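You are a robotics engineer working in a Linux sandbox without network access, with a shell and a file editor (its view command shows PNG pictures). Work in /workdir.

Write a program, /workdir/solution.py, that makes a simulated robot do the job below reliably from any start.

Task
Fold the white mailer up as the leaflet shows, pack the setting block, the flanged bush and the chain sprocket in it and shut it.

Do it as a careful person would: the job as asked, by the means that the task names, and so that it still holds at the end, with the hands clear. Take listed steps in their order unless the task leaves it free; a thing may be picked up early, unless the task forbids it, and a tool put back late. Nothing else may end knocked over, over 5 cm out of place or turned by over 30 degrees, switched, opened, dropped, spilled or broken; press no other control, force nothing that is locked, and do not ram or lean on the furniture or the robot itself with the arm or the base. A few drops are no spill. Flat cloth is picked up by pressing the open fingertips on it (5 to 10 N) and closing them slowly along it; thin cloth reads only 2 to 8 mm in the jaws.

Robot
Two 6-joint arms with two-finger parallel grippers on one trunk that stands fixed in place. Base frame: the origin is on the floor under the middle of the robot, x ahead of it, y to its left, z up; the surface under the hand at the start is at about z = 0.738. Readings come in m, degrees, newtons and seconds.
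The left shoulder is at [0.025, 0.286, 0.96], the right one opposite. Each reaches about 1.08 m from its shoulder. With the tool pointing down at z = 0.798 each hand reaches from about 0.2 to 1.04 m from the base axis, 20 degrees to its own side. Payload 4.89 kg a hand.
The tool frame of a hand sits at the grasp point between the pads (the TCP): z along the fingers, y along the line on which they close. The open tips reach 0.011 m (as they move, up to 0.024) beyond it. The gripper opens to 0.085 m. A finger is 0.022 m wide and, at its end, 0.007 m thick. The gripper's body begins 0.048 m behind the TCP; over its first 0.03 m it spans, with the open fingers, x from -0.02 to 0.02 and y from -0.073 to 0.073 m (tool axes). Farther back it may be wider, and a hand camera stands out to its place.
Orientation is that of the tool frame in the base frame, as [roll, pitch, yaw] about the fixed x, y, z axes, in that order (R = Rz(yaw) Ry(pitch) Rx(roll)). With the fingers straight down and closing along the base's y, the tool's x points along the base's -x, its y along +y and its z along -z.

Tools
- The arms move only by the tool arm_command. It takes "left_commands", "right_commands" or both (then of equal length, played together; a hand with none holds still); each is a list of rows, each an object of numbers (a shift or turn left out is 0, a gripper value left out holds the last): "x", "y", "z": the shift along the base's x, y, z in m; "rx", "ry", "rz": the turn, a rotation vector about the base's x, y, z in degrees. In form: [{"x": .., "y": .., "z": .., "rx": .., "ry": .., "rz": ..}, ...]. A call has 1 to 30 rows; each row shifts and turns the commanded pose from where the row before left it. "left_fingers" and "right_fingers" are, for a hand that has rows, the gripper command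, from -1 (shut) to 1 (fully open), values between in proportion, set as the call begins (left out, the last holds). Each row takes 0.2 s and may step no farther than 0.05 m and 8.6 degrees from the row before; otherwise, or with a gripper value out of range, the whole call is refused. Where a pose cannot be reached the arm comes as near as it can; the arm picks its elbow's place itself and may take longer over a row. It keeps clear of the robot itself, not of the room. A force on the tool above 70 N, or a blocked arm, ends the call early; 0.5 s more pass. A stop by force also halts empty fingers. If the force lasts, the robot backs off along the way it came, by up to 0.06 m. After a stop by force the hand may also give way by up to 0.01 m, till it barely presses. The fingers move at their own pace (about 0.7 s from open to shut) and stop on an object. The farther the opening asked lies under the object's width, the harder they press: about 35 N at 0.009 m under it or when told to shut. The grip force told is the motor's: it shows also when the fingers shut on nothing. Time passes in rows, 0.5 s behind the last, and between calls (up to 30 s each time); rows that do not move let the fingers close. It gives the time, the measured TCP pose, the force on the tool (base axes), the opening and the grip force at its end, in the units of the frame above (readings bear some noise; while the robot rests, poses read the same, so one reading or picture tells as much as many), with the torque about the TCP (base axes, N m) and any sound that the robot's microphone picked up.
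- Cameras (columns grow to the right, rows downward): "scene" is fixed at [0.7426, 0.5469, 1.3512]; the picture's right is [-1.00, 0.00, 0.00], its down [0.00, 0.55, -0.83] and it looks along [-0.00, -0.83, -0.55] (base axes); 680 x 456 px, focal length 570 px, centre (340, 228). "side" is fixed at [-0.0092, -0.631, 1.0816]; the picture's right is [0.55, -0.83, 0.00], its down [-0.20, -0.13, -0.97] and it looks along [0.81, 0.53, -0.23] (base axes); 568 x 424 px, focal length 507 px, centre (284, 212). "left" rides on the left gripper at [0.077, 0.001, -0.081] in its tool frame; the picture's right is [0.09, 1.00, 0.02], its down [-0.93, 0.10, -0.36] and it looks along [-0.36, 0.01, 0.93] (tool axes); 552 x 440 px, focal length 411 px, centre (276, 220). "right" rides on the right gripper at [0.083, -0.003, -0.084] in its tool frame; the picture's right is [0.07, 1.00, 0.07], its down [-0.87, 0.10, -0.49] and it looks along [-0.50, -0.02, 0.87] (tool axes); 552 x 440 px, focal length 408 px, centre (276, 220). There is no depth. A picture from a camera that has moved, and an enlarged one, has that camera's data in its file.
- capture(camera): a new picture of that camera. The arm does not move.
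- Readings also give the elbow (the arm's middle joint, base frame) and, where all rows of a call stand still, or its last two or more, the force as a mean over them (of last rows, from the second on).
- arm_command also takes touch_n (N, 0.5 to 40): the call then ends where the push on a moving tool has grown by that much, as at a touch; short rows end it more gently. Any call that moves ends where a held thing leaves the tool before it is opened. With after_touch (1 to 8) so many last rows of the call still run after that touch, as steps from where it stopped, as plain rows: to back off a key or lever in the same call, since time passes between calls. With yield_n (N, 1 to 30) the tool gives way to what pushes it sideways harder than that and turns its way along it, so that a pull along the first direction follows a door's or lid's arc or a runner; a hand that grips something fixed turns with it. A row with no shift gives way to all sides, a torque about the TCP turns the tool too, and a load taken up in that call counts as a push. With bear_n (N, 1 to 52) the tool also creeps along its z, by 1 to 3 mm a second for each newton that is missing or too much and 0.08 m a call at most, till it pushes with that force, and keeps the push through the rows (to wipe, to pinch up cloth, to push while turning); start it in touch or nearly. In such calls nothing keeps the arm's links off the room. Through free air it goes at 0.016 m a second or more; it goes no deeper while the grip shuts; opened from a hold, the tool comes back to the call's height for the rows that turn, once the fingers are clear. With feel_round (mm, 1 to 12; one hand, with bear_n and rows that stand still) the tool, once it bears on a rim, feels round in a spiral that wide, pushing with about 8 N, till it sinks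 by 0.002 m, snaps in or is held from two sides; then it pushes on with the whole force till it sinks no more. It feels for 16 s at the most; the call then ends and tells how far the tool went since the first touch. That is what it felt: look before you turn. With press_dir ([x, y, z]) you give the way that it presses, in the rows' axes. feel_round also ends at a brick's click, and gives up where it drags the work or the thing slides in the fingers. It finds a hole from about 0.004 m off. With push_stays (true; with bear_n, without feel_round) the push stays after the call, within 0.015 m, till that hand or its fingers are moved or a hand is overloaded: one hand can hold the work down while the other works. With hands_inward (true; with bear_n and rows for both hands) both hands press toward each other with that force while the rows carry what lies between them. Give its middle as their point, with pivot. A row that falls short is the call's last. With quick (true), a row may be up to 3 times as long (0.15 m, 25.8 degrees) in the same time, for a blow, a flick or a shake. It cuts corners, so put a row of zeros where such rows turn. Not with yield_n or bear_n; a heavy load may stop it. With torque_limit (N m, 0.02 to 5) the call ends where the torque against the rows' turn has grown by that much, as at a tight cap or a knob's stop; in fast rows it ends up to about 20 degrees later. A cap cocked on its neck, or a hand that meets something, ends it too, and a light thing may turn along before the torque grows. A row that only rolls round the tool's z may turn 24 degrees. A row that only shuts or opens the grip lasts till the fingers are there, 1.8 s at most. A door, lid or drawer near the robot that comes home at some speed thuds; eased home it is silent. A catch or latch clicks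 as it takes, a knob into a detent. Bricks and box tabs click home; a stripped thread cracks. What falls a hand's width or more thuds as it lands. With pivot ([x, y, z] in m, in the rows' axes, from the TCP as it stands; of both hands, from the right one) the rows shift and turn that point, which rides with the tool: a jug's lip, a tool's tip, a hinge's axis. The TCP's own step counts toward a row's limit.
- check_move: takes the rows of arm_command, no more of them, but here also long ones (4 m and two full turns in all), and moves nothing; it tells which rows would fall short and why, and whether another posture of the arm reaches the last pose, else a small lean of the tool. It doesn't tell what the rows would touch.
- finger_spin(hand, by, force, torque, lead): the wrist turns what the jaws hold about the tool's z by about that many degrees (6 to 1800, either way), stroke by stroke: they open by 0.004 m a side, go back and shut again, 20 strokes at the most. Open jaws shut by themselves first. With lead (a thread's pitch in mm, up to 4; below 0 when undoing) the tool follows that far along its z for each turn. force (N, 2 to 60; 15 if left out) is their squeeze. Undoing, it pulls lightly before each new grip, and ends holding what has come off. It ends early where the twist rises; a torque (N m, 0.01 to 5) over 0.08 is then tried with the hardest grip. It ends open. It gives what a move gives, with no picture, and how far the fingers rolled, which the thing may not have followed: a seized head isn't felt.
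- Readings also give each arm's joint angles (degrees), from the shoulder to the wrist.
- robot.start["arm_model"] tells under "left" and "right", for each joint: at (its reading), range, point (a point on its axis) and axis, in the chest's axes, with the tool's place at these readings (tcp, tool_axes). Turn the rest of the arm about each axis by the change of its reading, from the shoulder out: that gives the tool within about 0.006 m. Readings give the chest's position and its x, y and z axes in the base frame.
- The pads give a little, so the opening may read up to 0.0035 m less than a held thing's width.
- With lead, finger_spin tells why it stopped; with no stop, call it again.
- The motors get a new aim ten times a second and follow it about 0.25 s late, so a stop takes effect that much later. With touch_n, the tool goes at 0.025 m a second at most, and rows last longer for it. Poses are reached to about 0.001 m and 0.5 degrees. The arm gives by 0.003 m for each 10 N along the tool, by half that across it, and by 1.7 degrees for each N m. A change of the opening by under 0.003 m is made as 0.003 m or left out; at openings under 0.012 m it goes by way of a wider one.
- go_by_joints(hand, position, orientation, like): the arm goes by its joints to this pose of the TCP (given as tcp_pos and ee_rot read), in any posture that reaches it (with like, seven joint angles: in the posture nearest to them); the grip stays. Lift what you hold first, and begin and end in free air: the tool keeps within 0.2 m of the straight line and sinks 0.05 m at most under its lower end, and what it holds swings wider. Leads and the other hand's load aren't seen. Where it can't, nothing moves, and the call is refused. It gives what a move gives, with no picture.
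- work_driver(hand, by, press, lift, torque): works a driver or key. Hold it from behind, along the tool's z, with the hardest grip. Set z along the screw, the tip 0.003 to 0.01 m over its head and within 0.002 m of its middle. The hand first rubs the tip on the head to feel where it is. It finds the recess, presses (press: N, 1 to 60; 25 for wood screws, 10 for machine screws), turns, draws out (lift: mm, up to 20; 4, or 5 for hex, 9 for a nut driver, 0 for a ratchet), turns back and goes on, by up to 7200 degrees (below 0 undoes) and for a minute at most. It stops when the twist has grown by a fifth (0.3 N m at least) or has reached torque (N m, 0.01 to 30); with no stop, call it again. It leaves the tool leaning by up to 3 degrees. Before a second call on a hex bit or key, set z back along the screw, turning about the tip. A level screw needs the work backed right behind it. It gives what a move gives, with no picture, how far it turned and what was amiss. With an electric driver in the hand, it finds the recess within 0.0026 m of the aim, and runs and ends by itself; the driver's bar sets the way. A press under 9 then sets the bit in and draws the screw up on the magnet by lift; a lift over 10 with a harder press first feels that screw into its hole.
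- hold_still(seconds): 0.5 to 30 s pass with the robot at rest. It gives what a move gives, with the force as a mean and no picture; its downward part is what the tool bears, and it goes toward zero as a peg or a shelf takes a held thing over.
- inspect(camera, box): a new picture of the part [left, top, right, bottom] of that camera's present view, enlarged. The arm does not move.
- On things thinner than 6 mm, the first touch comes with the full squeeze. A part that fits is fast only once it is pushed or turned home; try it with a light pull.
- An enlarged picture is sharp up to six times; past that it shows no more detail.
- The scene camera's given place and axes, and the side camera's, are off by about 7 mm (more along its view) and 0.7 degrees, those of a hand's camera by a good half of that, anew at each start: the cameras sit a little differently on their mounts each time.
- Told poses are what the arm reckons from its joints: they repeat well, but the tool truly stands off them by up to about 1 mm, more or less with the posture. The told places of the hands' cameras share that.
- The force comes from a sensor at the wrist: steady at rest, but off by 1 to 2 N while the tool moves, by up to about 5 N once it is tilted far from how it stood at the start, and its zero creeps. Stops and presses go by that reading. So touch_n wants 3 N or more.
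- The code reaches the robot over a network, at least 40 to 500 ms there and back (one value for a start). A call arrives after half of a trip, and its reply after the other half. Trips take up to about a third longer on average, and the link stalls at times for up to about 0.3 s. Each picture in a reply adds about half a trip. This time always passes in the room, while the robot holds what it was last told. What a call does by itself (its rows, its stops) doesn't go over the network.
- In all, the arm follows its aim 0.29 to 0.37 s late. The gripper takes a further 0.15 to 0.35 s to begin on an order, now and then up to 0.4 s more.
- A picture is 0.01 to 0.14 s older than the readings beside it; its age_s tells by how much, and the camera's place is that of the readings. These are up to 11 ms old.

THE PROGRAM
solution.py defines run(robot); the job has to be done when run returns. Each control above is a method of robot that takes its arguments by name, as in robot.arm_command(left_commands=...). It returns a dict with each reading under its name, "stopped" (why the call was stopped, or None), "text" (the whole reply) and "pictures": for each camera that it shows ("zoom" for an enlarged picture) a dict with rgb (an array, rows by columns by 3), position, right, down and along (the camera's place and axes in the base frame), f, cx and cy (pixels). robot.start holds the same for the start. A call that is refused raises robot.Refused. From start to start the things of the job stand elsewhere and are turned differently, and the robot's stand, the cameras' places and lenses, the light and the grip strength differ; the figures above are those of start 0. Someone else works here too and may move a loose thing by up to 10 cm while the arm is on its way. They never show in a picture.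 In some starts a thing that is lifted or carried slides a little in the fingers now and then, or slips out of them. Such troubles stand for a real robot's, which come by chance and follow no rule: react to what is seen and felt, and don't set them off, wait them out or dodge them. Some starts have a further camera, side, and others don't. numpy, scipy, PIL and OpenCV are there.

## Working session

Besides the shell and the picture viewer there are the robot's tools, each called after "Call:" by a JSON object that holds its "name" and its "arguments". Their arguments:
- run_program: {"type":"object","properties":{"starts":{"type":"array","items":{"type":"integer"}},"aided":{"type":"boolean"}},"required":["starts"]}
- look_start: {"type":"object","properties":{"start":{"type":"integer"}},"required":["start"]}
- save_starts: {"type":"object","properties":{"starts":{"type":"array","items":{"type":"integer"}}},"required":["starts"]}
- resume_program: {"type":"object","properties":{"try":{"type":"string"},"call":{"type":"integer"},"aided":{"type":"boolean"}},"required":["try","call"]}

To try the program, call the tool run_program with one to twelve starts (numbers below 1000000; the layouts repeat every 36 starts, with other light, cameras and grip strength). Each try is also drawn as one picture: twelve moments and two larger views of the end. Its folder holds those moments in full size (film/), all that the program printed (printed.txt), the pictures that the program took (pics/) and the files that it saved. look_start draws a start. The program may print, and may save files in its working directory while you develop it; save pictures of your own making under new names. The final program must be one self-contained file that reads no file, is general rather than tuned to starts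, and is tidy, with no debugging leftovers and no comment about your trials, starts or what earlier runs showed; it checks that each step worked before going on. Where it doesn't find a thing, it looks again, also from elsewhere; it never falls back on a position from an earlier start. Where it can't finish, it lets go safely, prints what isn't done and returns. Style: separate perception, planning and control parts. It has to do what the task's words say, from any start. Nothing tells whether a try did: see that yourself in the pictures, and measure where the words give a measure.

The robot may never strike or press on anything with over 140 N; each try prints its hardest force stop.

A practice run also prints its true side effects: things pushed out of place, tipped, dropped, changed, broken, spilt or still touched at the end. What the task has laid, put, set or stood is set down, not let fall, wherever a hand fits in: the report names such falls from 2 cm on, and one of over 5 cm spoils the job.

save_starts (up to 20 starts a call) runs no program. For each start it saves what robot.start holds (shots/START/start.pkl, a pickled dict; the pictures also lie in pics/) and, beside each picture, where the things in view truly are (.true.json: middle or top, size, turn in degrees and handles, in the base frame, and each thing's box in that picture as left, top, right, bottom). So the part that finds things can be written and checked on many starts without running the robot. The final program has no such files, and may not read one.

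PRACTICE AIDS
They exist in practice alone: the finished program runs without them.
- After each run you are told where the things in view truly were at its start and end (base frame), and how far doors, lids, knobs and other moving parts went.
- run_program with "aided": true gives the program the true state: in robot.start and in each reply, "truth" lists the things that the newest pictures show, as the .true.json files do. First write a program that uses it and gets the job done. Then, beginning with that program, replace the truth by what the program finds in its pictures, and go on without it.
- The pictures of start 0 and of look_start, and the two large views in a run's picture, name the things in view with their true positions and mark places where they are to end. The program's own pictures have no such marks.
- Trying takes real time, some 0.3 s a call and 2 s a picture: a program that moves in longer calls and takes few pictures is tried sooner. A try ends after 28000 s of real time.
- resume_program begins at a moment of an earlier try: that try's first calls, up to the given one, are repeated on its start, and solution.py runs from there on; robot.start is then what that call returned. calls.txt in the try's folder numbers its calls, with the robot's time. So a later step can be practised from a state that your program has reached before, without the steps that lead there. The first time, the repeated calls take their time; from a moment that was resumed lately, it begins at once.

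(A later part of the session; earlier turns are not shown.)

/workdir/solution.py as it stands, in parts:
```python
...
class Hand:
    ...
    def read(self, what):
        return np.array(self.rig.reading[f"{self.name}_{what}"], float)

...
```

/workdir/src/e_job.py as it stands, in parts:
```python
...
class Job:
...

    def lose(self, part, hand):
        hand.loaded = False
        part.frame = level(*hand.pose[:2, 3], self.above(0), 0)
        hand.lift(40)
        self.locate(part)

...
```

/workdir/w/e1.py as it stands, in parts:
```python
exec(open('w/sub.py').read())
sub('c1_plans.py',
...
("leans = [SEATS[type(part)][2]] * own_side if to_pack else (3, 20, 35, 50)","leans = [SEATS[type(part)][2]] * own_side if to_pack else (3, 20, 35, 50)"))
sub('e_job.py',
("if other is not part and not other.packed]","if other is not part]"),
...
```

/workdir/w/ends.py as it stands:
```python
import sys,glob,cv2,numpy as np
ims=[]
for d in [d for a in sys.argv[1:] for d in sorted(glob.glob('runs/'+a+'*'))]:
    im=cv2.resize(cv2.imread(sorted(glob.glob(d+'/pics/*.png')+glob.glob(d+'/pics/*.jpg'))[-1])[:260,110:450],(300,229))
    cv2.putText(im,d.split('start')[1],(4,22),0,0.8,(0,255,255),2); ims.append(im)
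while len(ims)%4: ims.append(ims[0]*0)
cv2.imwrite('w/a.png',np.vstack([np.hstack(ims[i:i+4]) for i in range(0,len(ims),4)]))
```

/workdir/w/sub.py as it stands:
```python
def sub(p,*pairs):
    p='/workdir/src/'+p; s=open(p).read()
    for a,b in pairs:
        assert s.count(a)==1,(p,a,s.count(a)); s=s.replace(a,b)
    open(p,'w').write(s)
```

Call:
{"name": "run_program", "arguments": {"starts": [467,468,469,470,471,472,473,474,475,476,477,478]}}

```text
start 467: the program ran to its end; ended at 1225 s after 553 calls; force stops 0; side effects: none; picture: runs/077_start467/film.png
truly, at the start (base frame, m): white mailer middle [0.769, -0.152, 0.751], turned 0.0 degrees; setting block middle [0.643, 0.2, 0.759], turned 99.0 degrees; white mailer inside top [0.769, -0.148, 0.753], turned 0.0 degrees; flanged bush middle [0.639, 0.026, 0.759], turned -180.0 degrees; chain sprocket middle [0.862, -0.313, 0.76], turned -26.0 degrees; white mailer left front ear middle [0.667, -0.226, 0.751], turned to -0.0 degrees (shut 90.0, open 0.0); white mailer tuck flap middle [0.771, 0.069, 0.751], turned to -0.0 degrees (shut 90.0, open 0.0); white mailer front wall middle [0.769, -0.228, 0.751], turned to 0.0 degrees (shut 90.0, open 0.0); white mailer left lid wing middle [0.681, 0.0, 0.751], turned to 0.0 degrees (shut 90.0, open 0.0); white mailer left outer wall middle [0.661, -0.151, 0.751], turned to -0.0 degrees (shut 90.0, open 0.0); white mailer lid middle [0.77, -0.001, 0.751], turned to -0.0 degrees (shut 90.0, open 0.0); white mailer left wall top middle [0.633, -0.151, 0.751], turned to -0.0 degrees (shut 90.0, open 0.0); white mailer left inner wall middle [0.606, -0.151, 0.751], turned to 0.0 degrees (shut 90.0, open 0.0); white mailer right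 front ear middle [0.871, -0.227, 0.751], turned to -0.0 degrees (shut 90.0, open 0.0); white mailer left back ear middle [0.668, -0.077, 0.751], turned to 0.0 degrees (shut 90.0, open 0.0); white mailer right lid wing middle [0.86, -0.001, 0.751], turned to 0.0 degrees (shut 90.0, open 0.0)
truly, at the end (base frame, m): white mailer middle [0.663, -0.01, 0.751], turned -97.0 degrees; setting block middle [0.641, -0.021, 0.762], turned 84.0 degrees; white mailer inside top [0.667, -0.01, 0.753], turned -97.0 degrees; flanged bush middle [0.684, -0.043, 0.762], turned -172.0 degrees; chain sprocket middle [0.689, 0.021, 0.763], turned -40.0 degrees
truly, parts that move: white mailer left front ear turns from 90 (shut) to 0 (open) degrees: -0 at the start, -6.1 to 172 on the way, 89.4 at the end; white mailer tuck flap turns from 90 (shut) to 0 (open) degrees: -0 at the start, -0 to 97.5 on the way, 87.9 at the end; white mailer front wall turns from 90 (shut) to 0 (open) degrees: 0 at the start, 0 to 137.8 on the way, 89.3 at the end; white mailer left lid wing turns from 90 (shut) to 0 (open) degrees: 0 at the start, 0 to 148.8 on the way, 89 at the end; white mailer left outer wall turns from 90 (shut) to 0 (open) degrees: -0 at the start, -0.6 to 90.4 on the way, 89.4 at the end; white mailer lid turns from 90 (shut) to 0 (open) degrees: -0 at the start, -0.5 to 91.5 on the way, 91.5 at the end; white mailer left wall top turns from 90 (shut) to 0 (open) degrees: -0 at the start, -0 to 99.4 on the way, 93.4 at the end; white mailer left inner wall turns from 90 (shut) to 0 (open) degrees: 0 at the start, 0 to 110.2 on the way, 85.8 at the end
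The mailer is folded, packed and shut.

start 468: the program ran to its end; ended at 1150 s after 515 calls; force stops 0; side effects: none; picture: runs/077_start468/film.png
truly, at the start (base frame, m): white mailer middle [0.794, -0.172, 0.74], turned -126.0 degrees; setting block middle [0.712, 0.052, 0.748], turned 137.0 degrees; white mailer inside top [0.797, -0.174, 0.741], turned -126.0 degrees; flanged bush middle [0.836, 0.033, 0.748], turned -114.0 degrees; chain sprocket middle [0.762, -0.503, 0.748], turned 171.0 degrees; white mailer left front ear middle [0.793, -0.045, 0.74], turned to -0.0 degrees (shut 90.0, open 0.0); white mailer front wall middle [0.733, -0.127, 0.74], turned to 0.0 degrees (shut 90.0, open 0.0); white mailer right inner wall middle [0.699, -0.304, 0.74], turned to 0.0 degrees (shut 90.0, open 0.0); white mailer right front ear middle [0.674, -0.211, 0.74], turned to -0.0 degrees (shut 90.0, open 0.0); white mailer right wall top middle [0.715, -0.282, 0.74], turned to -0.0 degrees (shut 90.0, open 0.0); white mailer left outer wall middle [0.857, -0.084, 0.74], turned to -0.0 degrees (shut 90.0, open 0.0); white mailer left wall top middle [0.874, -0.061, 0.74], turned to -0.0 degrees (shut 90.0, open 0.0); white mailer left inner wall middle [0.889, -0.04, 0.74], turned to 0.0 degrees (shut 90.0, open 0.0); white mailer right outer wall middle [0.731, -0.259, 0.74], turned to -0.0 degrees (shut 90.0, open 0.0); white mailer right back ear middle [0.795, -0.298, 0.74], turned to 0.0 degrees (shut 90.0, open 0.0); white mailer left back ear middle [0.914, -0.133, 0.74], turned to 0.0 degrees (shut 90.0, open 0.0)
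truly, at the end (base frame, m): white mailer middle [0.684, -0.016, 0.74], turned -106.0 degrees; setting block middle [0.657, -0.022, 0.751], turned 74.0 degrees; white mailer inside top [0.688, -0.017, 0.741], turned -106.0 degrees; flanged bush middle [0.697, -0.051, 0.751], turned -111.0 degrees; chain sprocket middle [0.711, 0.01, 0.751], turned 162.0 degrees
truly, parts that move: white mailer left front ear turns from 90 (shut) to 0 (open) degrees: -0 at the start, -6.7 to 167 on the way, 89.4 at the end; white mailer front wall turns from 90 (shut) to 0 (open) degrees: 0 at the start, 0 to 138 on the way, 89.3 at the end; white mailer right inner wall turns from 90 (shut) to 0 (open) degrees: 0 at the start, 0 to 111.1 on the way, 86.1 at the end; white mailer right front ear turns from 90 (shut) to 0 (open) degrees: -0 at the start, -3.1 to 166.8 on the way, 89.4 at the end; white mailer right wall top turns from 90 (shut) to 0 (open) degrees: -0 at the start, -0 to 98.1 on the way, 93 at the end; white mailer left outer wall turns from 90 (shut) to 0 (open) degrees: -0 at the start, -0.7 to 90.5 on the way, 89.4 at the end; white mailer left wall top turns from 90 (shut) to 0 (open) degrees: -0 at the start, -0 to 99.4 on the way, 94 at the end; white mailer left inner wall turns from 90 (shut) to 0 (open) degrees: 0 at the start, -0.1 to 111 on the way, 85.1 at the end
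The mailer is folded, packed and shut.

start 469: the program ran to its end; ended at 1091 s after 492 calls; force stops 0; side effects: none; picture: runs/077_start469/film.png
truly, at the start (base frame, m): white mailer middle [0.786, -0.014, 0.736], turned 117.0 degrees; setting block middle [0.981, 0.16, 0.744], turned -137.0 degrees; white mailer inside top [0.782, -0.016, 0.737], turned 117.0 degrees; flanged bush middle [0.64, -0.335, 0.745], turned -166.0 degrees; chain sprocket middle [0.999, 0.094, 0.743], turned -117.0 degrees; white mailer right inner wall middle [0.713, 0.132, 0.736], turned to 0.0 degrees (shut 90.0, open 0.0); white mailer left lid wing middle [0.691, -0.162, 0.736], turned to 0.0 degrees (shut 90.0, open 0.0); white mailer right back ear middle [0.673, 0.044, 0.736], turned to 0.0 degrees (shut 90.0, open 0.0); white mailer right lid wing middle [0.61, -0.002, 0.736], turned to 0.0 degrees (shut 90.0, open 0.0); white mailer right wall top middle [0.725, 0.108, 0.736], turned to 0.0 degrees (shut 90.0, open 0.0); white mailer tuck flap middle [0.588, -0.113, 0.736], turned to -0.0 degrees (shut 90.0, open 0.0); white mailer lid middle [0.651, -0.081, 0.736], turned to -0.0 degrees (shut 90.0, open 0.0); white mailer right outer wall middle [0.737, 0.083, 0.736], turned to -0.0 degrees (shut 90.0, open 0.0); white mailer left back ear middle [0.765, -0.139, 0.736], turned to 0.0 degrees (shut 90.0, open 0.0); white mailer back wall middle [0.718, -0.048, 0.736], turned to -0.0 degrees (shut 90.0, open 0.0); white mailer left outer wall middle [0.834, -0.11, 0.736], turned to -0.0 degrees (shut 90.0, open 0.0)
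truly, at the end (base frame, m): white mailer middle [0.725, -0.01, 0.736], turned -100.0 degrees; setting block middle [0.701, -0.019, 0.746], turned -100.0 degrees; white mailer inside top [0.729, -0.011, 0.737], turned -100.0 degrees; flanged bush middle [0.744, -0.044, 0.748], turned 176.0 degrees; chain sprocket middle [0.753, 0.018, 0.746], turned -108.0 degrees
truly, parts that move: white mailer right inner wall turns from 90 (shut) to 0 (open) degrees: 0 at the start, 0 to 109.5 on the way, 86.2 at the end; white mailer left lid wing turns from 90 (shut) to 0 (open) degrees: 0 at the start, 0 to 154.7 on the way, 92.7 at the end; white mailer right back ear turns from 90 (shut) to 0 (open) degrees: 0 at the start, -5.4 to 165.5 on the way, 89.4 at the end; white mailer right lid wing turns from 90 (shut) to 0 (open) degrees: 0 at the start, -3.4 to 149.5 on the way, 89.4 at the end; white mailer right wall top turns from 90 (shut) to 0 (open) degrees: 0 at the start, 0 to 97.7 on the way, 92.9 at the end; white mailer tuck flap turns from 90 (shut) to 0 (open) degrees: -0 at the start, -0 to 97.4 on the way, 87.9 at the end; white mailer lid turns from 90 (shut) to 0 (open) degrees: -0 at the start, -0.6 to 91.5 on the way, 91.5 at the end; white mailer right outer wall turns from 90 (shut) to 0 (open) degrees: -0 at the start, -2.1 to 90.4 on the way, 89.4 at the end
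The mailer is folded, packed and shut.

start 470: the program ran to its end; ended at 1139 s after 505 calls; force stops 0; side effects: none; picture: runs/077_start470/film.png
truly, at the start (base frame, m): white mailer middle [0.813, 0.107, 0.749], turned 119.0 degrees; setting block middle [0.927, -0.237, 0.757], turned -151.0 degrees; white mailer inside top [0.81, 0.105, 0.751], turned 119.0 degrees; flanged bush middle [0.813, 0.332, 0.757], turned 171.0 degrees; chain sprocket middle [0.637, 0.185, 0.757], turned 67.0 degrees; white mailer right inner wall middle [0.735, 0.25, 0.749], turned to 0.0 degrees (shut 90.0, open 0.0); white mailer tuck flap middle [0.619, 0.001, 0.749], turned to -0.0 degrees (shut 90.0, open 0.0); white mailer left lid wing middle [0.724, -0.044, 0.749], turned to 0.0 degrees (shut 90.0, open 0.0); white mailer right wall top middle [0.748, 0.226, 0.749], turned to -0.0 degrees (shut 90.0, open 0.0); white mailer right back ear middle [0.699, 0.161, 0.749], turned to 0.0 degrees (shut 90.0, open 0.0); white mailer right outer wall middle [0.761, 0.202, 0.749], turned to -0.0 degrees (shut 90.0, open 0.0); white mailer right lid wing middle [0.637, 0.112, 0.749], turned to 0.0 degrees (shut 90.0, open 0.0); white mailer lid middle [0.681, 0.035, 0.749], turned to -0.0 degrees (shut 90.0, open 0.0); white mailer left back ear middle [0.797, -0.018, 0.749], turned to 0.0 degrees (shut 90.0, open 0.0); white mailer right front ear middle [0.829, 0.233, 0.749], turned to -0.0 degrees (shut 90.0, open 0.0); white mailer back wall middle [0.746, 0.07, 0.749], turned to -0.0 degrees (shut 90.0, open 0.0)
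truly, at the end (base frame, m): white mailer middle [0.705, 0.018, 0.749], turned -81.0 degrees; setting block middle [0.685, 0.002, 0.76], turned -81.0 degrees; white mailer inside top [0.709, 0.019, 0.75], turned -81.0 degrees; flanged bush middle [0.733, -0.009, 0.76], turned -173.0 degrees; chain sprocket middle [0.722, 0.053, 0.76], turned 81.0 degrees
truly, parts that move: white mailer right inner wall turns from 90 (shut) to 0 (open) degrees: 0 at the start, 0 to 109.8 on the way, 85 at the end; white mailer tuck flap turns from 90 (shut) to 0 (open) degrees: -0 at the start, -0 to 97.4 on the way, 87.9 at the end; white mailer left lid wing turns from 90 (shut) to 0 (open) degrees: 0 at the start, -3.8 to 155.3 on the way, 93 at the end; white mailer right wall top turns from 90 (shut) to 0 (open) degrees: -0 at the start, -0 to 99.4 on the way, 94.2 at the end; white mailer right back ear turns from 90 (shut) to 0 (open) degrees: 0 at the start, -1.4 to 166.2 on the way, 89.4 at the end; white mailer right outer wall turns from 90 (shut) to 0 (open) degrees: -0 at the start, -0.6 to 90.4 on the way, 89.4 at the end; white mailer right lid wing turns from 90 (shut) to 0 (open) degrees: 0 at the start, 0 to 145.7 on the way, 88.7 at the end; white mailer lid turns from 90 (shut) to 0 (open) degrees: -0 at the start, -0.7 to 91.5 on the way, 91.5 at the end
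The mailer is folded, packed and shut.

start 471: the program ran to its end; ended at 1139 s after 480 calls; force stops 0; side effects: none; picture: runs/077_start471/film.png
truly, at the start (base frame, m): white mailer middle [0.805, 0.123, 0.744], turned 57.0 degrees; setting block middle [0.946, 0.418, 0.753], turned 108.0 degrees; white mailer inside top [0.801, 0.125, 0.746], turned 57.0 degrees; flanged bush middle [0.804, 0.324, 0.753], turned -122.0 degrees; chain sprocket middle [0.847, -0.275, 0.752], turned -119.0 degrees; white mailer right lid wing middle [0.726, 0.28, 0.744], turned to 0.0 degrees (shut 90.0, open 0.0); white mailer tuck flap middle [0.619, 0.243, 0.744], turned to -0.0 degrees (shut 90.0, open 0.0); white mailer lid middle [0.678, 0.204, 0.744], turned to -0.0 degrees (shut 90.0, open 0.0); white mailer right back ear middle [0.797, 0.249, 0.744], turned to 0.0 degrees (shut 90.0, open 0.0); white mailer left inner wall middle [0.716, -0.014, 0.744], turned to 0.0 degrees (shut 90.0, open 0.0); white mailer back wall middle [0.741, 0.164, 0.744], turned to -0.0 degrees (shut 90.0, open 0.0); white mailer left lid wing middle [0.629, 0.13, 0.744], turned to 0.0 degrees (shut 90.0, open 0.0); white mailer left wall top middle [0.731, 0.009, 0.744], turned to -0.0 degrees (shut 90.0, open 0.0); white mailer left outer wall middle [0.746, 0.032, 0.744], turned to -0.0 degrees (shut 90.0, open 0.0); white mailer right outer wall middle [0.863, 0.214, 0.744], turned to -0.0 degrees (shut 90.0, open 0.0); white mailer right wall top middle [0.878, 0.237, 0.744], turned to -0.0 degrees (shut 90.0, open 0.0)
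truly, at the end (base frame, m): white mailer middle [0.699, -0.01, 0.744], turned -98.0 degrees; setting block middle [0.674, -0.02, 0.756], turned 82.0 degrees; white mailer inside top [0.703, -0.011, 0.746], turned -98.0 degrees; flanged bush middle [0.72, -0.043, 0.756], turned -122.0 degrees; chain sprocket middle [0.725, 0.019, 0.755], turned -137.0 degrees
truly, parts that move: white mailer right lid wing turns from 90 (shut) to 0 (open) degrees: 0 at the start, -3.6 to 157.1 on the way, 94.2 at the end; white mailer tuck flap turns from 90 (shut) to 0 (open) degrees: -0 at the start, -0 to 97.2 on the way, 87.9 at the end; white mailer lid turns from 90 (shut) to 0 (open) degrees: -0 at the start, -0.7 to 91.5 on the way, 91.5 at the end; white mailer right back ear turns from 90 (shut) to 0 (open) degrees: 0 at the start, -5.6 to 166.1 on the way, 89.4 at the end; white mailer left inner wall turns from 90 (shut) to 0 (open) degrees: 0 at the start, 0 to 110.8 on the way, 85.8 at the end; white mailer back wall turns from 90 (shut) to 0 (open) degrees: -0 at the start, -0 to 137 on the way, 91.2 at the end; white mailer left lid wing turns from 90 (shut) to 0 (open) degrees: 0 at the start, 0 to 153.3 on the way, 91.8 at the end; white mailer left wall top turns from 90 (shut) to 0 (open) degrees: -0 at the start, -0 to 99.5 on the way, 93.4 at the end
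The mailer is folded, packed and shut.

start 472: the program ran to its end; ended at 1209 s after 585 calls; force stops 0; side effects: none; picture: runs/077_start472/film.png
truly, at the start (base frame, m): white mailer middle [0.869, 0.131, 0.732], turned 92.0 degrees; setting block middle [0.689, -0.247, 0.739], turned 27.0 degrees; white mailer inside top [0.865, 0.13, 0.733], turned 92.0 degrees; flanged bush middle [0.681, 0.271, 0.74], turned 168.0 degrees; chain sprocket middle [0.773, 0.338, 0.74], turned -91.0 degrees; white mailer right lid wing middle [0.713, 0.213, 0.732], turned to 0.0 degrees (shut 90.0, open 0.0); white mailer right back ear middle [0.79, 0.229, 0.732], turned to 0.0 degrees (shut 90.0, open 0.0); white mailer right inner wall middle [0.861, 0.293, 0.732], turned to 0.0 degrees (shut 90.0, open 0.0); white mailer right wall top middle [0.863, 0.266, 0.732], turned to -0.0 degrees (shut 90.0, open 0.0); white mailer right outer wall middle [0.864, 0.238, 0.732], turned to -0.0 degrees (shut 90.0, open 0.0); white mailer lid middle [0.718, 0.124, 0.732], turned to -0.0 degrees (shut 90.0, open 0.0); white mailer tuck flap middle [0.648, 0.121, 0.732], turned to -0.0 degrees (shut 90.0, open 0.0); white mailer back wall middle [0.792, 0.127, 0.732], turned to -0.0 degrees (shut 90.0, open 0.0); white mailer left lid wing middle [0.721, 0.035, 0.732], turned to 0.0 degrees (shut 90.0, open 0.0); white mailer right front ear middle [0.939, 0.236, 0.732], turned to -0.0 degrees (shut 90.0, open 0.0); white mailer left back ear middle [0.798, 0.025, 0.732], turned to 0.0 degrees (shut 90.0, open 0.0)
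truly, at the end (base frame, m): white mailer middle [0.7, 0.009, 0.732], turned -87.0 degrees; setting block middle [0.678, -0.004, 0.742], turned 94.0 degrees; white mailer inside top [0.704, 0.009, 0.733], turned -87.0 degrees; flanged bush middle [0.725, -0.021, 0.743], turned -167.0 degrees; chain sprocket middle [0.717, 0.042, 0.743], turned -85.0 degrees
truly, parts that move: white mailer right lid wing turns from 90 (shut) to 0 (open) degrees: 0 at the start, 0 to 158.8 on the way, 95.2 at the end; white mailer right back ear turns from 90 (shut) to 0 (open) degrees: 0 at the start, -1.4 to 165.6 on the way, 89.4 at the end; white mailer right inner wall turns from 90 (shut) to 0 (open) degrees: 0 at the start, 0 to 101.3 on the way, 85 at the end; white mailer right wall top turns from 90 (shut) to 0 (open) degrees: -0 at the start, -0 to 99.5 on the way, 94.2 at the end; white mailer right outer wall turns from 90 (shut) to 0 (open) degrees: -0 at the start, -0.5 to 90.5 on the way, 89.4 at the end; white mailer lid turns from 90 (shut) to 0 (open) degrees: -0 at the start, -0.6 to 91.5 on the way, 91.5 at the end; white mailer tuck flap turns from 90 (shut) to 0 (open) degrees: -0 at the start, -0 to 96.8 on the way, 87.9 at the end; white mailer back wall turns from 90 (shut) to 0 (open) degrees: -0 at the start, -0 to 136.5 on the way, 91.2 at the end
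The mailer is folded, packed and shut.

start 473: the program ran to its end; ended at 1219 s after 568 calls; force stops 0; side effects: none; picture: runs/077_start473/film.png
truly, at the start (base frame, m): white mailer middle [0.807, -0.12, 0.733], turned 81.0 degrees; setting block middle [1.015, 0.195, 0.742], turned 89.0 degrees; white mailer inside top [0.803, -0.12, 0.735], turned 81.0 degrees; flanged bush middle [0.84, 0.233, 0.741], turned -176.0 degrees; chain sprocket middle [0.782, -0.335, 0.741], turned 130.0 degrees; white mailer left inner wall middle [0.782, -0.281, 0.733], turned to -0.0 degrees (shut 90.0, open 0.0); white mailer left wall top middle [0.786, -0.255, 0.733], turned to -0.0 degrees (shut 90.0, open 0.0); white mailer left back ear middle [0.717, -0.21, 0.733], turned to 0.0 degrees (shut 90.0, open 0.0); white mailer left outer wall middle [0.79, -0.227, 0.733], turned to -0.0 degrees (shut 90.0, open 0.0); white mailer left lid wing middle [0.643, -0.186, 0.733], turned to 0.0 degrees (shut 90.0, open 0.0); white mailer left front ear middle [0.865, -0.233, 0.733], turned to -0.0 degrees (shut 90.0, open 0.0); white mailer back wall middle [0.732, -0.109, 0.733], turned to -0.0 degrees (shut 90.0, open 0.0); white mailer lid middle [0.658, -0.097, 0.733], turned to -0.0 degrees (shut 90.0, open 0.0); white mailer tuck flap middle [0.588, -0.086, 0.733], turned to -0.0 degrees (shut 90.0, open 0.0); white mailer front wall middle [0.882, -0.132, 0.733], turned to 0.0 degrees (shut 90.0, open 0.0); white mailer right lid wing middle [0.671, -0.009, 0.733], turned to 0.0 degrees (shut 90.0, open 0.0)
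truly, at the end (base frame, m): white mailer middle [0.704, -0.02, 0.733], turned -104.0 degrees; setting block middle [0.681, -0.028, 0.744], turned 76.0 degrees; white mailer inside top [0.708, -0.021, 0.735], turned -104.0 degrees; flanged bush middle [0.72, -0.055, 0.744], turned -176.0 degrees; chain sprocket middle [0.734, 0.006, 0.744], turned 114.0 degrees
truly, parts that move: white mailer left inner wall turns from 90 (shut) to 0 (open) degrees: -0 at the start, -0 to 110.6 on the way, 85.5 at the end; white mailer left wall top turns from 90 (shut) to 0 (open) degrees: -0 at the start, -0 to 99.5 on the way, 93.7 at the end; white mailer left back ear turns from 90 (shut) to 0 (open) degrees: 0 at the start, -1.4 to 167.6 on the way, 89.4 at the end; white mailer left outer wall turns from 90 (shut) to 0 (open) degrees: -0 at the start, -0.6 to 90.5 on the way, 89.4 at the end; white mailer left lid wing turns from 90 (shut) to 0 (open) degrees: 0 at the start, 0 to 154.7 on the way, 92.7 at the end; white mailer left front ear turns from 90 (shut) to 0 (open) degrees: -0 at the start, -5.7 to 167.2 on the way, 89.4 at the end; white mailer back wall turns from 90 (shut) to 0 (open) degrees: -0 at the start, -0 to 136.6 on the way, 91.2 at the end; white mailer lid turns from 90 (shut) to 0 (open) degrees: -0 at the start, -0.8 to 91.5 on the way, 91.5 at the end
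The mailer is folded, packed and shut.

start 474: the program ran to its end; ended at 1259 s after 587 calls; force stops 0; side effects: none; picture: runs/077_start474/film.png
truly, at the start (base frame, m): white mailer middle [0.759, 0.001, 0.737], turned -95.0 degrees; setting block middle [0.861, 0.27, 0.746], turned 178.0 degrees; white mailer inside top [0.763, 0.001, 0.739], turned -95.0 degrees; flanged bush middle [0.678, -0.256, 0.745], turned 151.0 degrees; chain sprocket middle [0.748, 0.228, 0.744], turned 10.0 degrees; white mailer right inner wall middle [0.746, -0.162, 0.737], turned to 0.0 degrees (shut 90.0, open 0.0); white mailer right front ear middle [0.676, -0.095, 0.737], turned to -0.0 degrees (shut 90.0, open 0.0); white mailer right wall top middle [0.748, -0.135, 0.737], turned to -0.0 degrees (shut 90.0, open 0.0); white mailer right outer wall middle [0.75, -0.107, 0.737], turned to -0.0 degrees (shut 90.0, open 0.0); white mailer right back ear middle [0.825, -0.107, 0.737], turned to 0.0 degrees (shut 90.0, open 0.0); white mailer front wall middle [0.683, 0.007, 0.737], turned to 0.0 degrees (shut 90.0, open 0.0); white mailer left front ear middle [0.692, 0.108, 0.737], turned to -0.0 degrees (shut 90.0, open 0.0); white mailer back wall middle [0.835, -0.005, 0.737], turned to -0.0 degrees (shut 90.0, open 0.0); white mailer right lid wing middle [0.903, -0.1, 0.737], turned to 0.0 degrees (shut 90.0, open 0.0); white mailer left inner wall middle [0.771, 0.163, 0.737], turned to 0.0 degrees (shut 90.0, open 0.0); white mailer left wall top middle [0.769, 0.136, 0.737], turned to -0.0 degrees (shut 90.0, open 0.0)
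truly, at the end (base frame, m): white mailer middle [0.697, 0.006, 0.737], turned -87.0 degrees; setting block middle [0.672, -0.009, 0.749], turned -88.0 degrees; white mailer inside top [0.701, 0.006, 0.738], turned -87.0 degrees; flanged bush middle [0.722, -0.024, 0.748], turned 114.0 degrees; chain sprocket middle [0.719, 0.037, 0.747], turned 17.0 degrees
truly, parts that move: white mailer right inner wall turns from 90 (shut) to 0 (open) degrees: 0 at the start, 0 to 110.2 on the way, 85 at the end; white mailer right front ear turns from 90 (shut) to 0 (open) degrees: -0 at the start, -6.5 to 167 on the way, 89.4 at the end; white mailer right wall top turns from 90 (shut) to 0 (open) degrees: -0 at the start, -0 to 99.5 on the way, 94.2 at the end; white mailer right outer wall turns from 90 (shut) to 0 (open) degrees: -0 at the start, -0.7 to 90.5 on the way, 89.4 at the end; white mailer right back ear turns from 90 (shut) to 0 (open) degrees: 0 at the start, -1.4 to 167.6 on the way, 89.4 at the end; white mailer front wall turns from 90 (shut) to 0 (open) degrees: 0 at the start, 0 to 137.9 on the way, 89.3 at the end; white mailer left front ear turns from 90 (shut) to 0 (open) degrees: -0 at the start, -3 to 166.6 on the way, 89.4 at the end; white mailer back wall turns from 90 (shut) to 0 (open) degrees: -0 at the start, -0 to 136.9 on the way, 91.2 at the end
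The mailer is folded, packed and shut.

start 475: the program ran to its end; ended at 1110 s after 521 calls; force stops 0; side effects: none; picture: runs/077_start475/film.png
truly, at the start (base frame, m): white mailer middle [0.738, 0.024, 0.747], turned -106.0 degrees; setting block middle [0.929, 0.189, 0.756], turned -30.0 degrees; white mailer inside top [0.741, 0.022, 0.748], turned -106.0 degrees; flanged bush middle [0.969, -0.182, 0.756], turned 167.0 degrees; chain sprocket middle [0.688, 0.291, 0.755], turned -122.0 degrees; white mailer right front ear middle [0.638, -0.054, 0.747], turned to -0.0 degrees (shut 90.0, open 0.0); white mailer right inner wall middle [0.693, -0.133, 0.747], turned to 0.0 degrees (shut 90.0, open 0.0); white mailer right wall top middle [0.7, -0.107, 0.747], turned to -0.0 degrees (shut 90.0, open 0.0); white mailer right outer wall middle [0.708, -0.08, 0.747], turned to -0.0 degrees (shut 90.0, open 0.0); white mailer front wall middle [0.665, 0.044, 0.747], turned to 0.0 degrees (shut 90.0, open 0.0); white mailer right back ear middle [0.781, -0.095, 0.747], turned to 0.0 degrees (shut 90.0, open 0.0); white mailer left front ear middle [0.694, 0.142, 0.747], turned to -0.0 degrees (shut 90.0, open 0.0); white mailer left inner wall middle [0.782, 0.18, 0.747], turned to 0.0 degrees (shut 90.0, open 0.0); white mailer left wall top middle [0.775, 0.154, 0.747], turned to -0.0 degrees (shut 90.0, open 0.0); white mailer left outer wall middle [0.767, 0.127, 0.747], turned to -0.0 degrees (shut 90.0, open 0.0); white mailer back wall middle [0.811, 0.003, 0.747], turned to -0.0 degrees (shut 90.0, open 0.0)
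truly, at the end (base frame, m): white mailer middle [0.7, 0.008, 0.747], turned -87.0 degrees; setting block middle [0.678, -0.007, 0.759], turned -88.0 degrees; white mailer inside top [0.704, 0.008, 0.748], turned -87.0 degrees; flanged bush middle [0.731, -0.023, 0.759], turned 155.0 degrees; chain sprocket middle [0.723, 0.04, 0.757], turned -115.0 degrees
truly, parts that move: white mailer right front ear turns from 90 (shut) to 0 (open) degrees: -0 at the start, -4.9 to 172 on the way, 89.4 at the end; white mailer right inner wall turns from 90 (shut) to 0 (open) degrees: 0 at the start, 0 to 108.9 on the way, 85 at the end; white mailer right wall top turns from 90 (shut) to 0 (open) degrees: -0 at the start, -0 to 99.6 on the way, 94.2 at the end; white mailer right outer wall turns from 90 (shut) to 0 (open) degrees: -0 at the start, -0.5 to 90.5 on the way, 89.4 at the end; white mailer front wall turns from 90 (shut) to 0 (open) degrees: 0 at the start, 0 to 137.3 on the way, 89.3 at the end; white mailer right back ear turns from 90 (shut) to 0 (open) degrees: 0 at the start, -1.4 to 172 on the way, 89.4 at the end; white mailer left front ear turns from 90 (shut) to 0 (open) degrees: -0 at the start, -3.2 to 172 on the way, 89.4 at the end; white mailer left inner wall turns from 90 (shut) to 0 (open) degrees: 0 at the start, 0 to 109.3 on the way, 86.2 at the end
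The mailer is folded, packed and shut.

start 476: the program ran to its end; ended at 1077 s after 497 calls; force stops 0; side effects: none; picture: runs/077_start476/film.png
truly, at the start (base frame, m): white mailer middle [0.726, 0.14, 0.733], turned -48.0 degrees; setting block middle [0.707, 0.44, 0.741], turned -119.0 degrees; white mailer inside top [0.729, 0.143, 0.735], turned -48.0 degrees; flanged bush middle [0.905, -0.056, 0.741], turned -56.0 degrees; chain sprocket middle [0.793, 0.458, 0.742], turned 135.0 degrees; white mailer left inner wall middle [0.617, 0.261, 0.733], turned to 0.0 degrees (shut 90.0, open 0.0); white mailer left wall top middle [0.635, 0.241, 0.733], turned to -0.0 degrees (shut 90.0, open 0.0); white mailer front wall middle [0.67, 0.089, 0.733], turned to 0.0 degrees (shut 90.0, open 0.0); white mailer right front ear middle [0.74, 0.015, 0.733], turned to -0.0 degrees (shut 90.0, open 0.0); white mailer left outer wall middle [0.654, 0.22, 0.733], turned to -0.0 degrees (shut 90.0, open 0.0); white mailer left back ear middle [0.713, 0.266, 0.733], turned to 0.0 degrees (shut 90.0, open 0.0); white mailer left front ear middle [0.603, 0.166, 0.733], turned to -0.0 degrees (shut 90.0, open 0.0); white mailer left lid wing middle [0.778, 0.309, 0.733], turned to 0.0 degrees (shut 90.0, open 0.0); white mailer right outer wall middle [0.799, 0.061, 0.733], turned to -0.0 degrees (shut 90.0, open 0.0); white mailer right wall top middle [0.818, 0.04, 0.733], turned to -0.0 degrees (shut 90.0, open 0.0); white mailer right inner wall middle [0.836, 0.02, 0.733], turned to 0.0 degrees (shut 90.0, open 0.0)
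truly, at the end (base frame, m): white mailer middle [0.673, 0.017, 0.733], turned -79.0 degrees; setting block middle [0.654, 0.0, 0.744], turned -79.0 degrees; white mailer inside top [0.677, 0.018, 0.735], turned -79.0 degrees; flanged bush middle [0.702, -0.008, 0.744], turned -64.0 degrees; chain sprocket middle [0.69, 0.054, 0.744], turned 143.0 degrees
truly, parts that move: white mailer left inner wall turns from 90 (shut) to 0 (open) degrees: 0 at the start, 0 to 110.1 on the way, 86.1 at the end; white mailer left wall top turns from 90 (shut) to 0 (open) degrees: -0 at the start, -0 to 94.5 on the way, 93 at the end; white mailer front wall turns from 90 (shut) to 0 (open) degrees: 0 at the start, 0 to 137.4 on the way, 89.3 at the end; white mailer right front ear turns from 90 (shut) to 0 (open) degrees: -0 at the start, -5.1 to 167.2 on the way, 89.4 at the end; white mailer left outer wall turns from 90 (shut) to 0 (open) degrees: -0 at the start, -1.7 to 90.5 on the way, 89.4 at the end; white mailer left back ear turns from 90 (shut) to 0 (open) degrees: 0 at the start, -4.1 to 172 on the way, 89.4 at the end; white mailer left front ear turns from 90 (shut) to 0 (open) degrees: -0 at the start, -2.7 to 172 on the way, 89.4 at the end; white mailer left lid wing turns from 90 (shut) to 0 (open) degrees: 0 at the start, -3.6 to 154.6 on the way, 91.8 at the end
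The mailer is folded, packed and shut.

start 477: the program ran to its end; ended at 1277 s after 546 calls; force stops 0; side effects: none; picture: runs/077_start477/film.png
truly, at the start (base frame, m): white mailer middle [0.744, -0.325, 0.737], turned -2.0 degrees; setting block middle [0.744, -0.534, 0.745], turned -36.0 degrees; white mailer inside top [0.744, -0.321, 0.738], turned -2.0 degrees; flanged bush middle [0.838, 0.142, 0.745], turned -112.0 degrees; chain sprocket middle [0.815, -0.005, 0.745], turned -78.0 degrees; white mailer left front ear middle [0.638, -0.396, 0.737], turned to -0.0 degrees (shut 90.0, open 0.0); white mailer left inner wall middle [0.581, -0.319, 0.737], turned to -0.0 degrees (shut 90.0, open 0.0); white mailer left wall top middle [0.608, -0.32, 0.737], turned to -0.0 degrees (shut 90.0, open 0.0); white mailer left outer wall middle [0.636, -0.321, 0.737], turned to -0.0 degrees (shut 90.0, open 0.0); white mailer tuck flap middle [0.753, -0.104, 0.737], turned to -0.0 degrees (shut 90.0, open 0.0); white mailer front wall middle [0.74, -0.401, 0.737], turned to 0.0 degrees (shut 90.0, open 0.0); white mailer left lid wing middle [0.66, -0.17, 0.737], turned to 0.0 degrees (shut 90.0, open 0.0); white mailer left back ear middle [0.645, -0.247, 0.737], turned to 0.0 degrees (shut 90.0, open 0.0); white mailer lid middle [0.75, -0.175, 0.737], turned to -0.0 degrees (shut 90.0, open 0.0); white mailer back wall middle [0.747, -0.249, 0.737], turned to -0.0 degrees (shut 90.0, open 0.0); white mailer right front ear middle [0.842, -0.404, 0.737], turned to -0.0 degrees (shut 90.0, open 0.0)
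truly, at the end (base frame, m): white mailer middle [0.707, -0.014, 0.737], turned -101.0 degrees; setting block middle [0.684, -0.022, 0.748], turned -101.0 degrees; white mailer inside top [0.711, -0.015, 0.738], turned -101.0 degrees; flanged bush middle [0.728, -0.048, 0.748], turned -111.0 degrees; chain sprocket middle [0.736, 0.015, 0.748], turned -71.0 degrees
truly, parts that move: white mailer left front ear turns from 90 (shut) to 0 (open) degrees: -0 at the start, -6.2 to 165.7 on the way, 89.4 at the end; white mailer left inner wall turns from 90 (shut) to 0 (open) degrees: -0 at the start, -0 to 109.3 on the way, 85.1 at the end; white mailer left wall top turns from 90 (shut) to 0 (open) degrees: -0 at the start, -0 to 99.4 on the way, 94.1 at the end; white mailer left outer wall turns from 90 (shut) to 0 (open) degrees: -0 at the start, -0.6 to 90.4 on the way, 89.4 at the end; white mailer tuck flap turns from 90 (shut) to 0 (open) degrees: -0 at the start, -0 to 97.7 on the way, 87.9 at the end; white mailer front wall turns from 90 (shut) to 0 (open) degrees: 0 at the start, 0 to 137.8 on the way, 89.3 at the end; white mailer left lid wing turns from 90 (shut) to 0 (open) degrees: 0 at the start, 0 to 154.6 on the way, 92.6 at the end; white mailer left back ear turns from 90 (shut) to 0 (open) degrees: 0 at the start, -1.4 to 164.9 on the way, 89.4 at the end
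The mailer is folded, packed and shut.

start 478: the program ran to its end; ended at 1123 s after 521 calls; force stops 0; side effects: none; picture: runs/077_start478/film.png
truly, at the start (base frame, m): white mailer middle [0.761, -0.049, 0.748], turned -49.0 degrees; setting block middle [0.884, 0.178, 0.756], turned 96.0 degrees; white mailer inside top [0.764, -0.046, 0.749], turned -49.0 degrees; flanged bush middle [0.877, -0.248, 0.757], turned -151.0 degrees; chain sprocket middle [0.748, 0.36, 0.756], turned 61.0 degrees; white mailer left front ear middle [0.638, -0.021, 0.748], turned to -0.0 degrees (shut 90.0, open 0.0); white mailer left inner wall middle [0.654, 0.073, 0.748], turned to 0.0 degrees (shut 90.0, open 0.0); white mailer front wall middle [0.704, -0.099, 0.748], turned to 0.0 degrees (shut 90.0, open 0.0); white mailer left wall top middle [0.671, 0.053, 0.748], turned to -0.0 degrees (shut 90.0, open 0.0); white mailer right front ear middle [0.772, -0.175, 0.748], turned to -0.0 degrees (shut 90.0, open 0.0); white mailer left outer wall middle [0.69, 0.032, 0.748], turned to -0.0 degrees (shut 90.0, open 0.0); white mailer left back ear middle [0.75, 0.077, 0.748], turned to 0.0 degrees (shut 90.0, open 0.0); white mailer left lid wing middle [0.816, 0.118, 0.748], turned to 0.0 degrees (shut 90.0, open 0.0); white mailer right outer wall middle [0.832, -0.13, 0.748], turned to -0.0 degrees (shut 90.0, open 0.0); white mailer right wall top middle [0.851, -0.151, 0.748], turned to -0.0 degrees (shut 90.0, open 0.0); white mailer right inner wall middle [0.869, -0.171, 0.748], turned to 0.0 degrees (shut 90.0, open 0.0)
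truly, at the end (base frame, m): white mailer middle [0.673, 0.012, 0.748], turned -80.0 degrees; setting block middle [0.652, -0.005, 0.759], turned 100.0 degrees; white mailer inside top [0.677, 0.013, 0.749], turned -80.0 degrees; flanged bush middle [0.703, -0.014, 0.759], turned -152.0 degrees; chain sprocket middle [0.686, 0.047, 0.759], turned 70.0 degrees
truly, parts that move: white mailer left front ear turns from 90 (shut) to 0 (open) degrees: -0 at the start, -3 to 167 on the way, 89.4 at the end; white mailer left inner wall turns from 90 (shut) to 0 (open) degrees: 0 at the start, 0 to 109.6 on the way, 86.8 at the end; white mailer front wall turns from 90 (shut) to 0 (open) degrees: 0 at the start, -0.3 to 137.7 on the way, 89.3 at the end; white mailer left wall top turns from 90 (shut) to 0 (open) degrees: -0 at the start, -0 to 97 on the way, 92.3 at the end; white mailer right front ear turns from 90 (shut) to 0 (open) degrees: -0 at the start, -6 to 163.9 on the way, 89.4 at the end; white mailer left outer wall turns from 90 (shut) to 0 (open) degrees: -0 at the start, -1.8 to 90.5 on the way, 89.4 at the end; white mailer left back ear turns from 90 (shut) to 0 (open) degrees: 0 at the start, -5.9 to 166.4 on the way, 89.4 at the end; white mailer left lid wing turns from 90 (shut) to 0 (open) degrees: 0 at the start, -4.1 to 154.7 on the way, 92.7 at the end
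The mailer is folded, packed and shut.
```

```bash
cd /workdir; python w/ends.py 077; ls runs/077_start478/film; grep -l 'left the tool' runs/077_*/calls.txt; head -3 runs/077_start478/calls.txt
```

```text
00_0s.png
01_41s.png
02_87s.png
03_126s.png
04_184s.png
05_263s.png
06_341s.png
07_479s.png
08_664s.png
09_817s.png
10_965s.png
11_1123s.png
1 2.1 s arm_command
2 4.3 s arm_command
3 6.1 s arm_command
```

View /workdir/w/a.png

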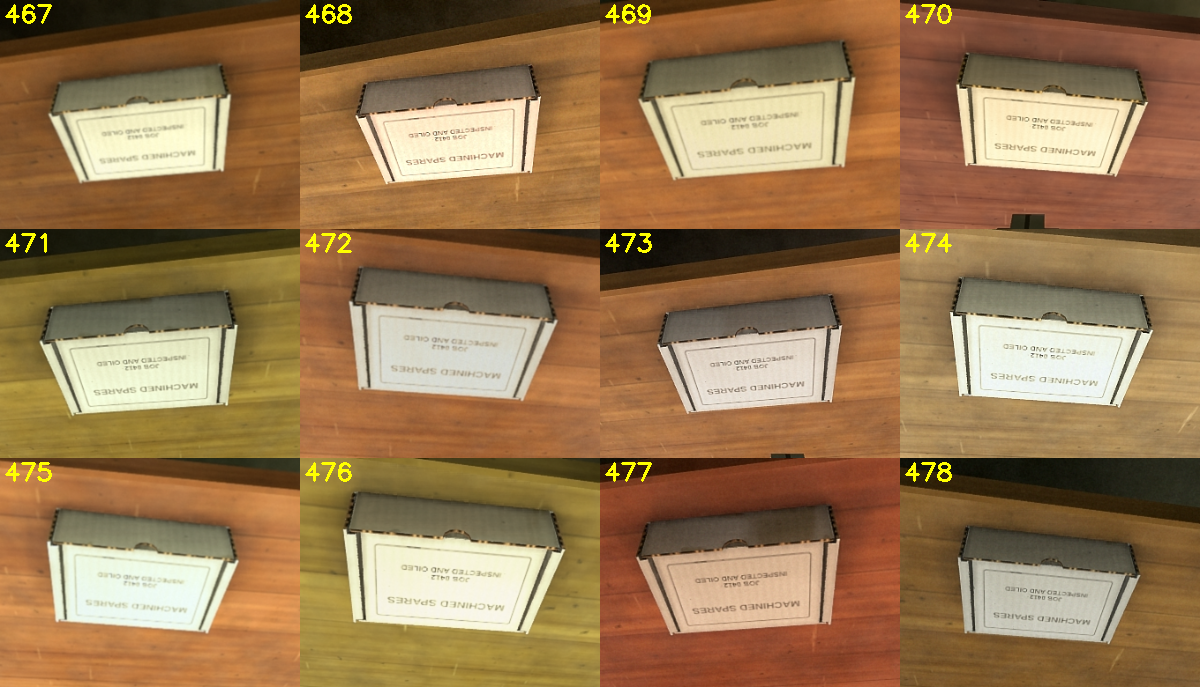

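View /workdir/runs/077_start478/film.png

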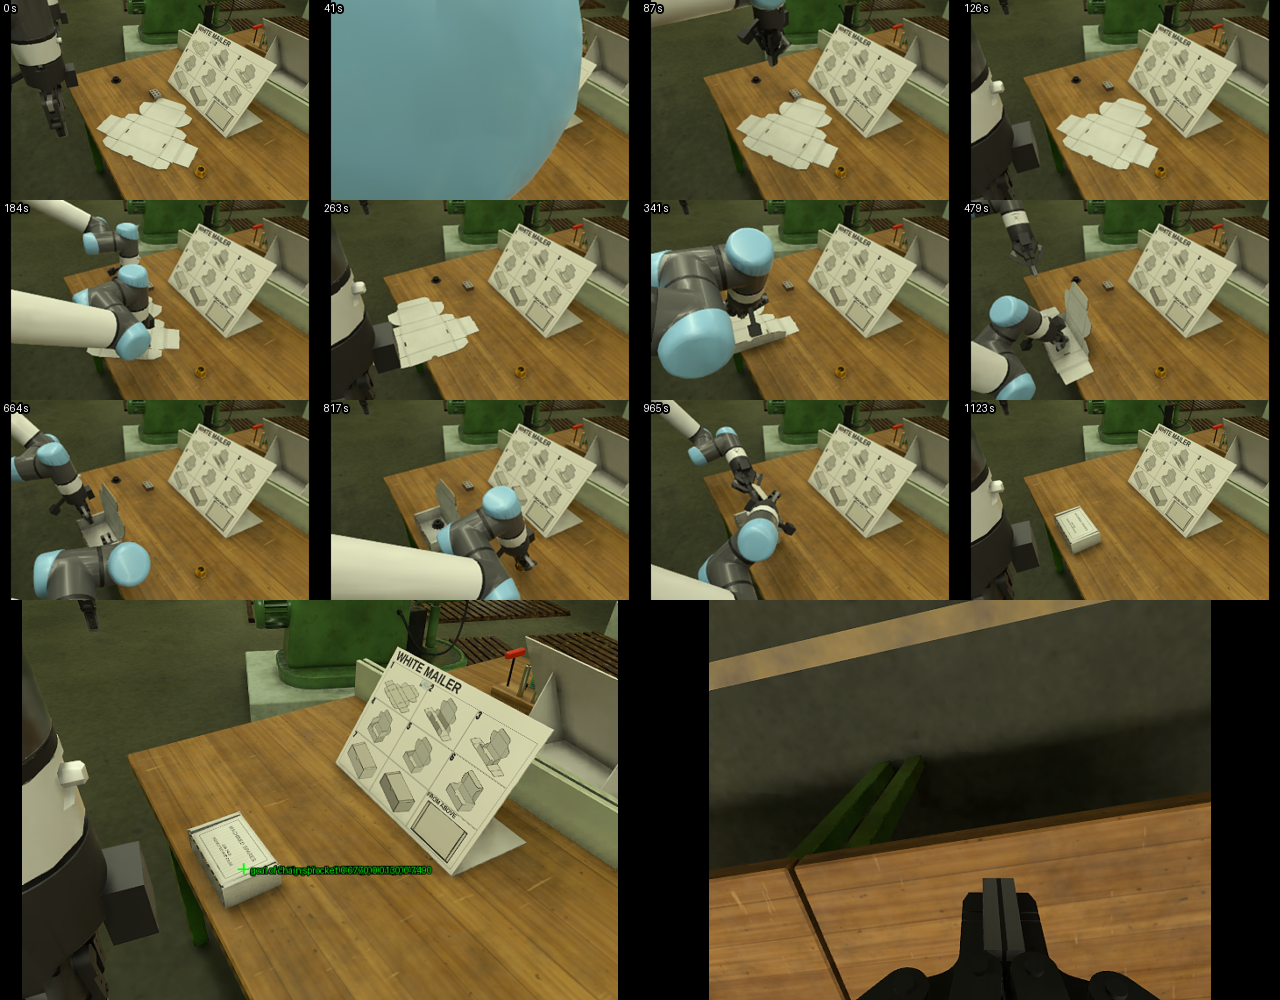

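```bash
cd /workdir; python - <<'E'
exec(open('w/sub.py').read())
sub('e_job.py',('''    def lose(self, part, hand):
        hand.loaded = False
''','''    def lose(self, part, hand):
        print(f"The {part.name} slipped out of the fingers and is looked for again.")
        hand.loaded = False
'''))
E
sh w/build.sh final; awk 'length>100' solution.py; diff solution.py w/solution_077.py; cp solution.py w/solution_078.py
python - <<'E'
import ast,re
s=open('/workdir/solution.py').read(); t=ast.parse(s)
names=[n.name for n in ast.walk(t) if isinstance(n,(ast.FunctionDef,ast.ClassDef))]+[x.id for n in t.body if isinstance(n,ast.Assign) for g in n.targets for x in ast.walk(g) if isinstance(x,ast.Name)]
print('unused:',[n for n in set(names) if len(re.findall(r'\b'+n+r'\b',s))<2])
E
```

```text
1607d1606
<         print(f"The {part.name} slipped out of the fingers and is looked for again.")
unused: ['__call__', 'run']
```

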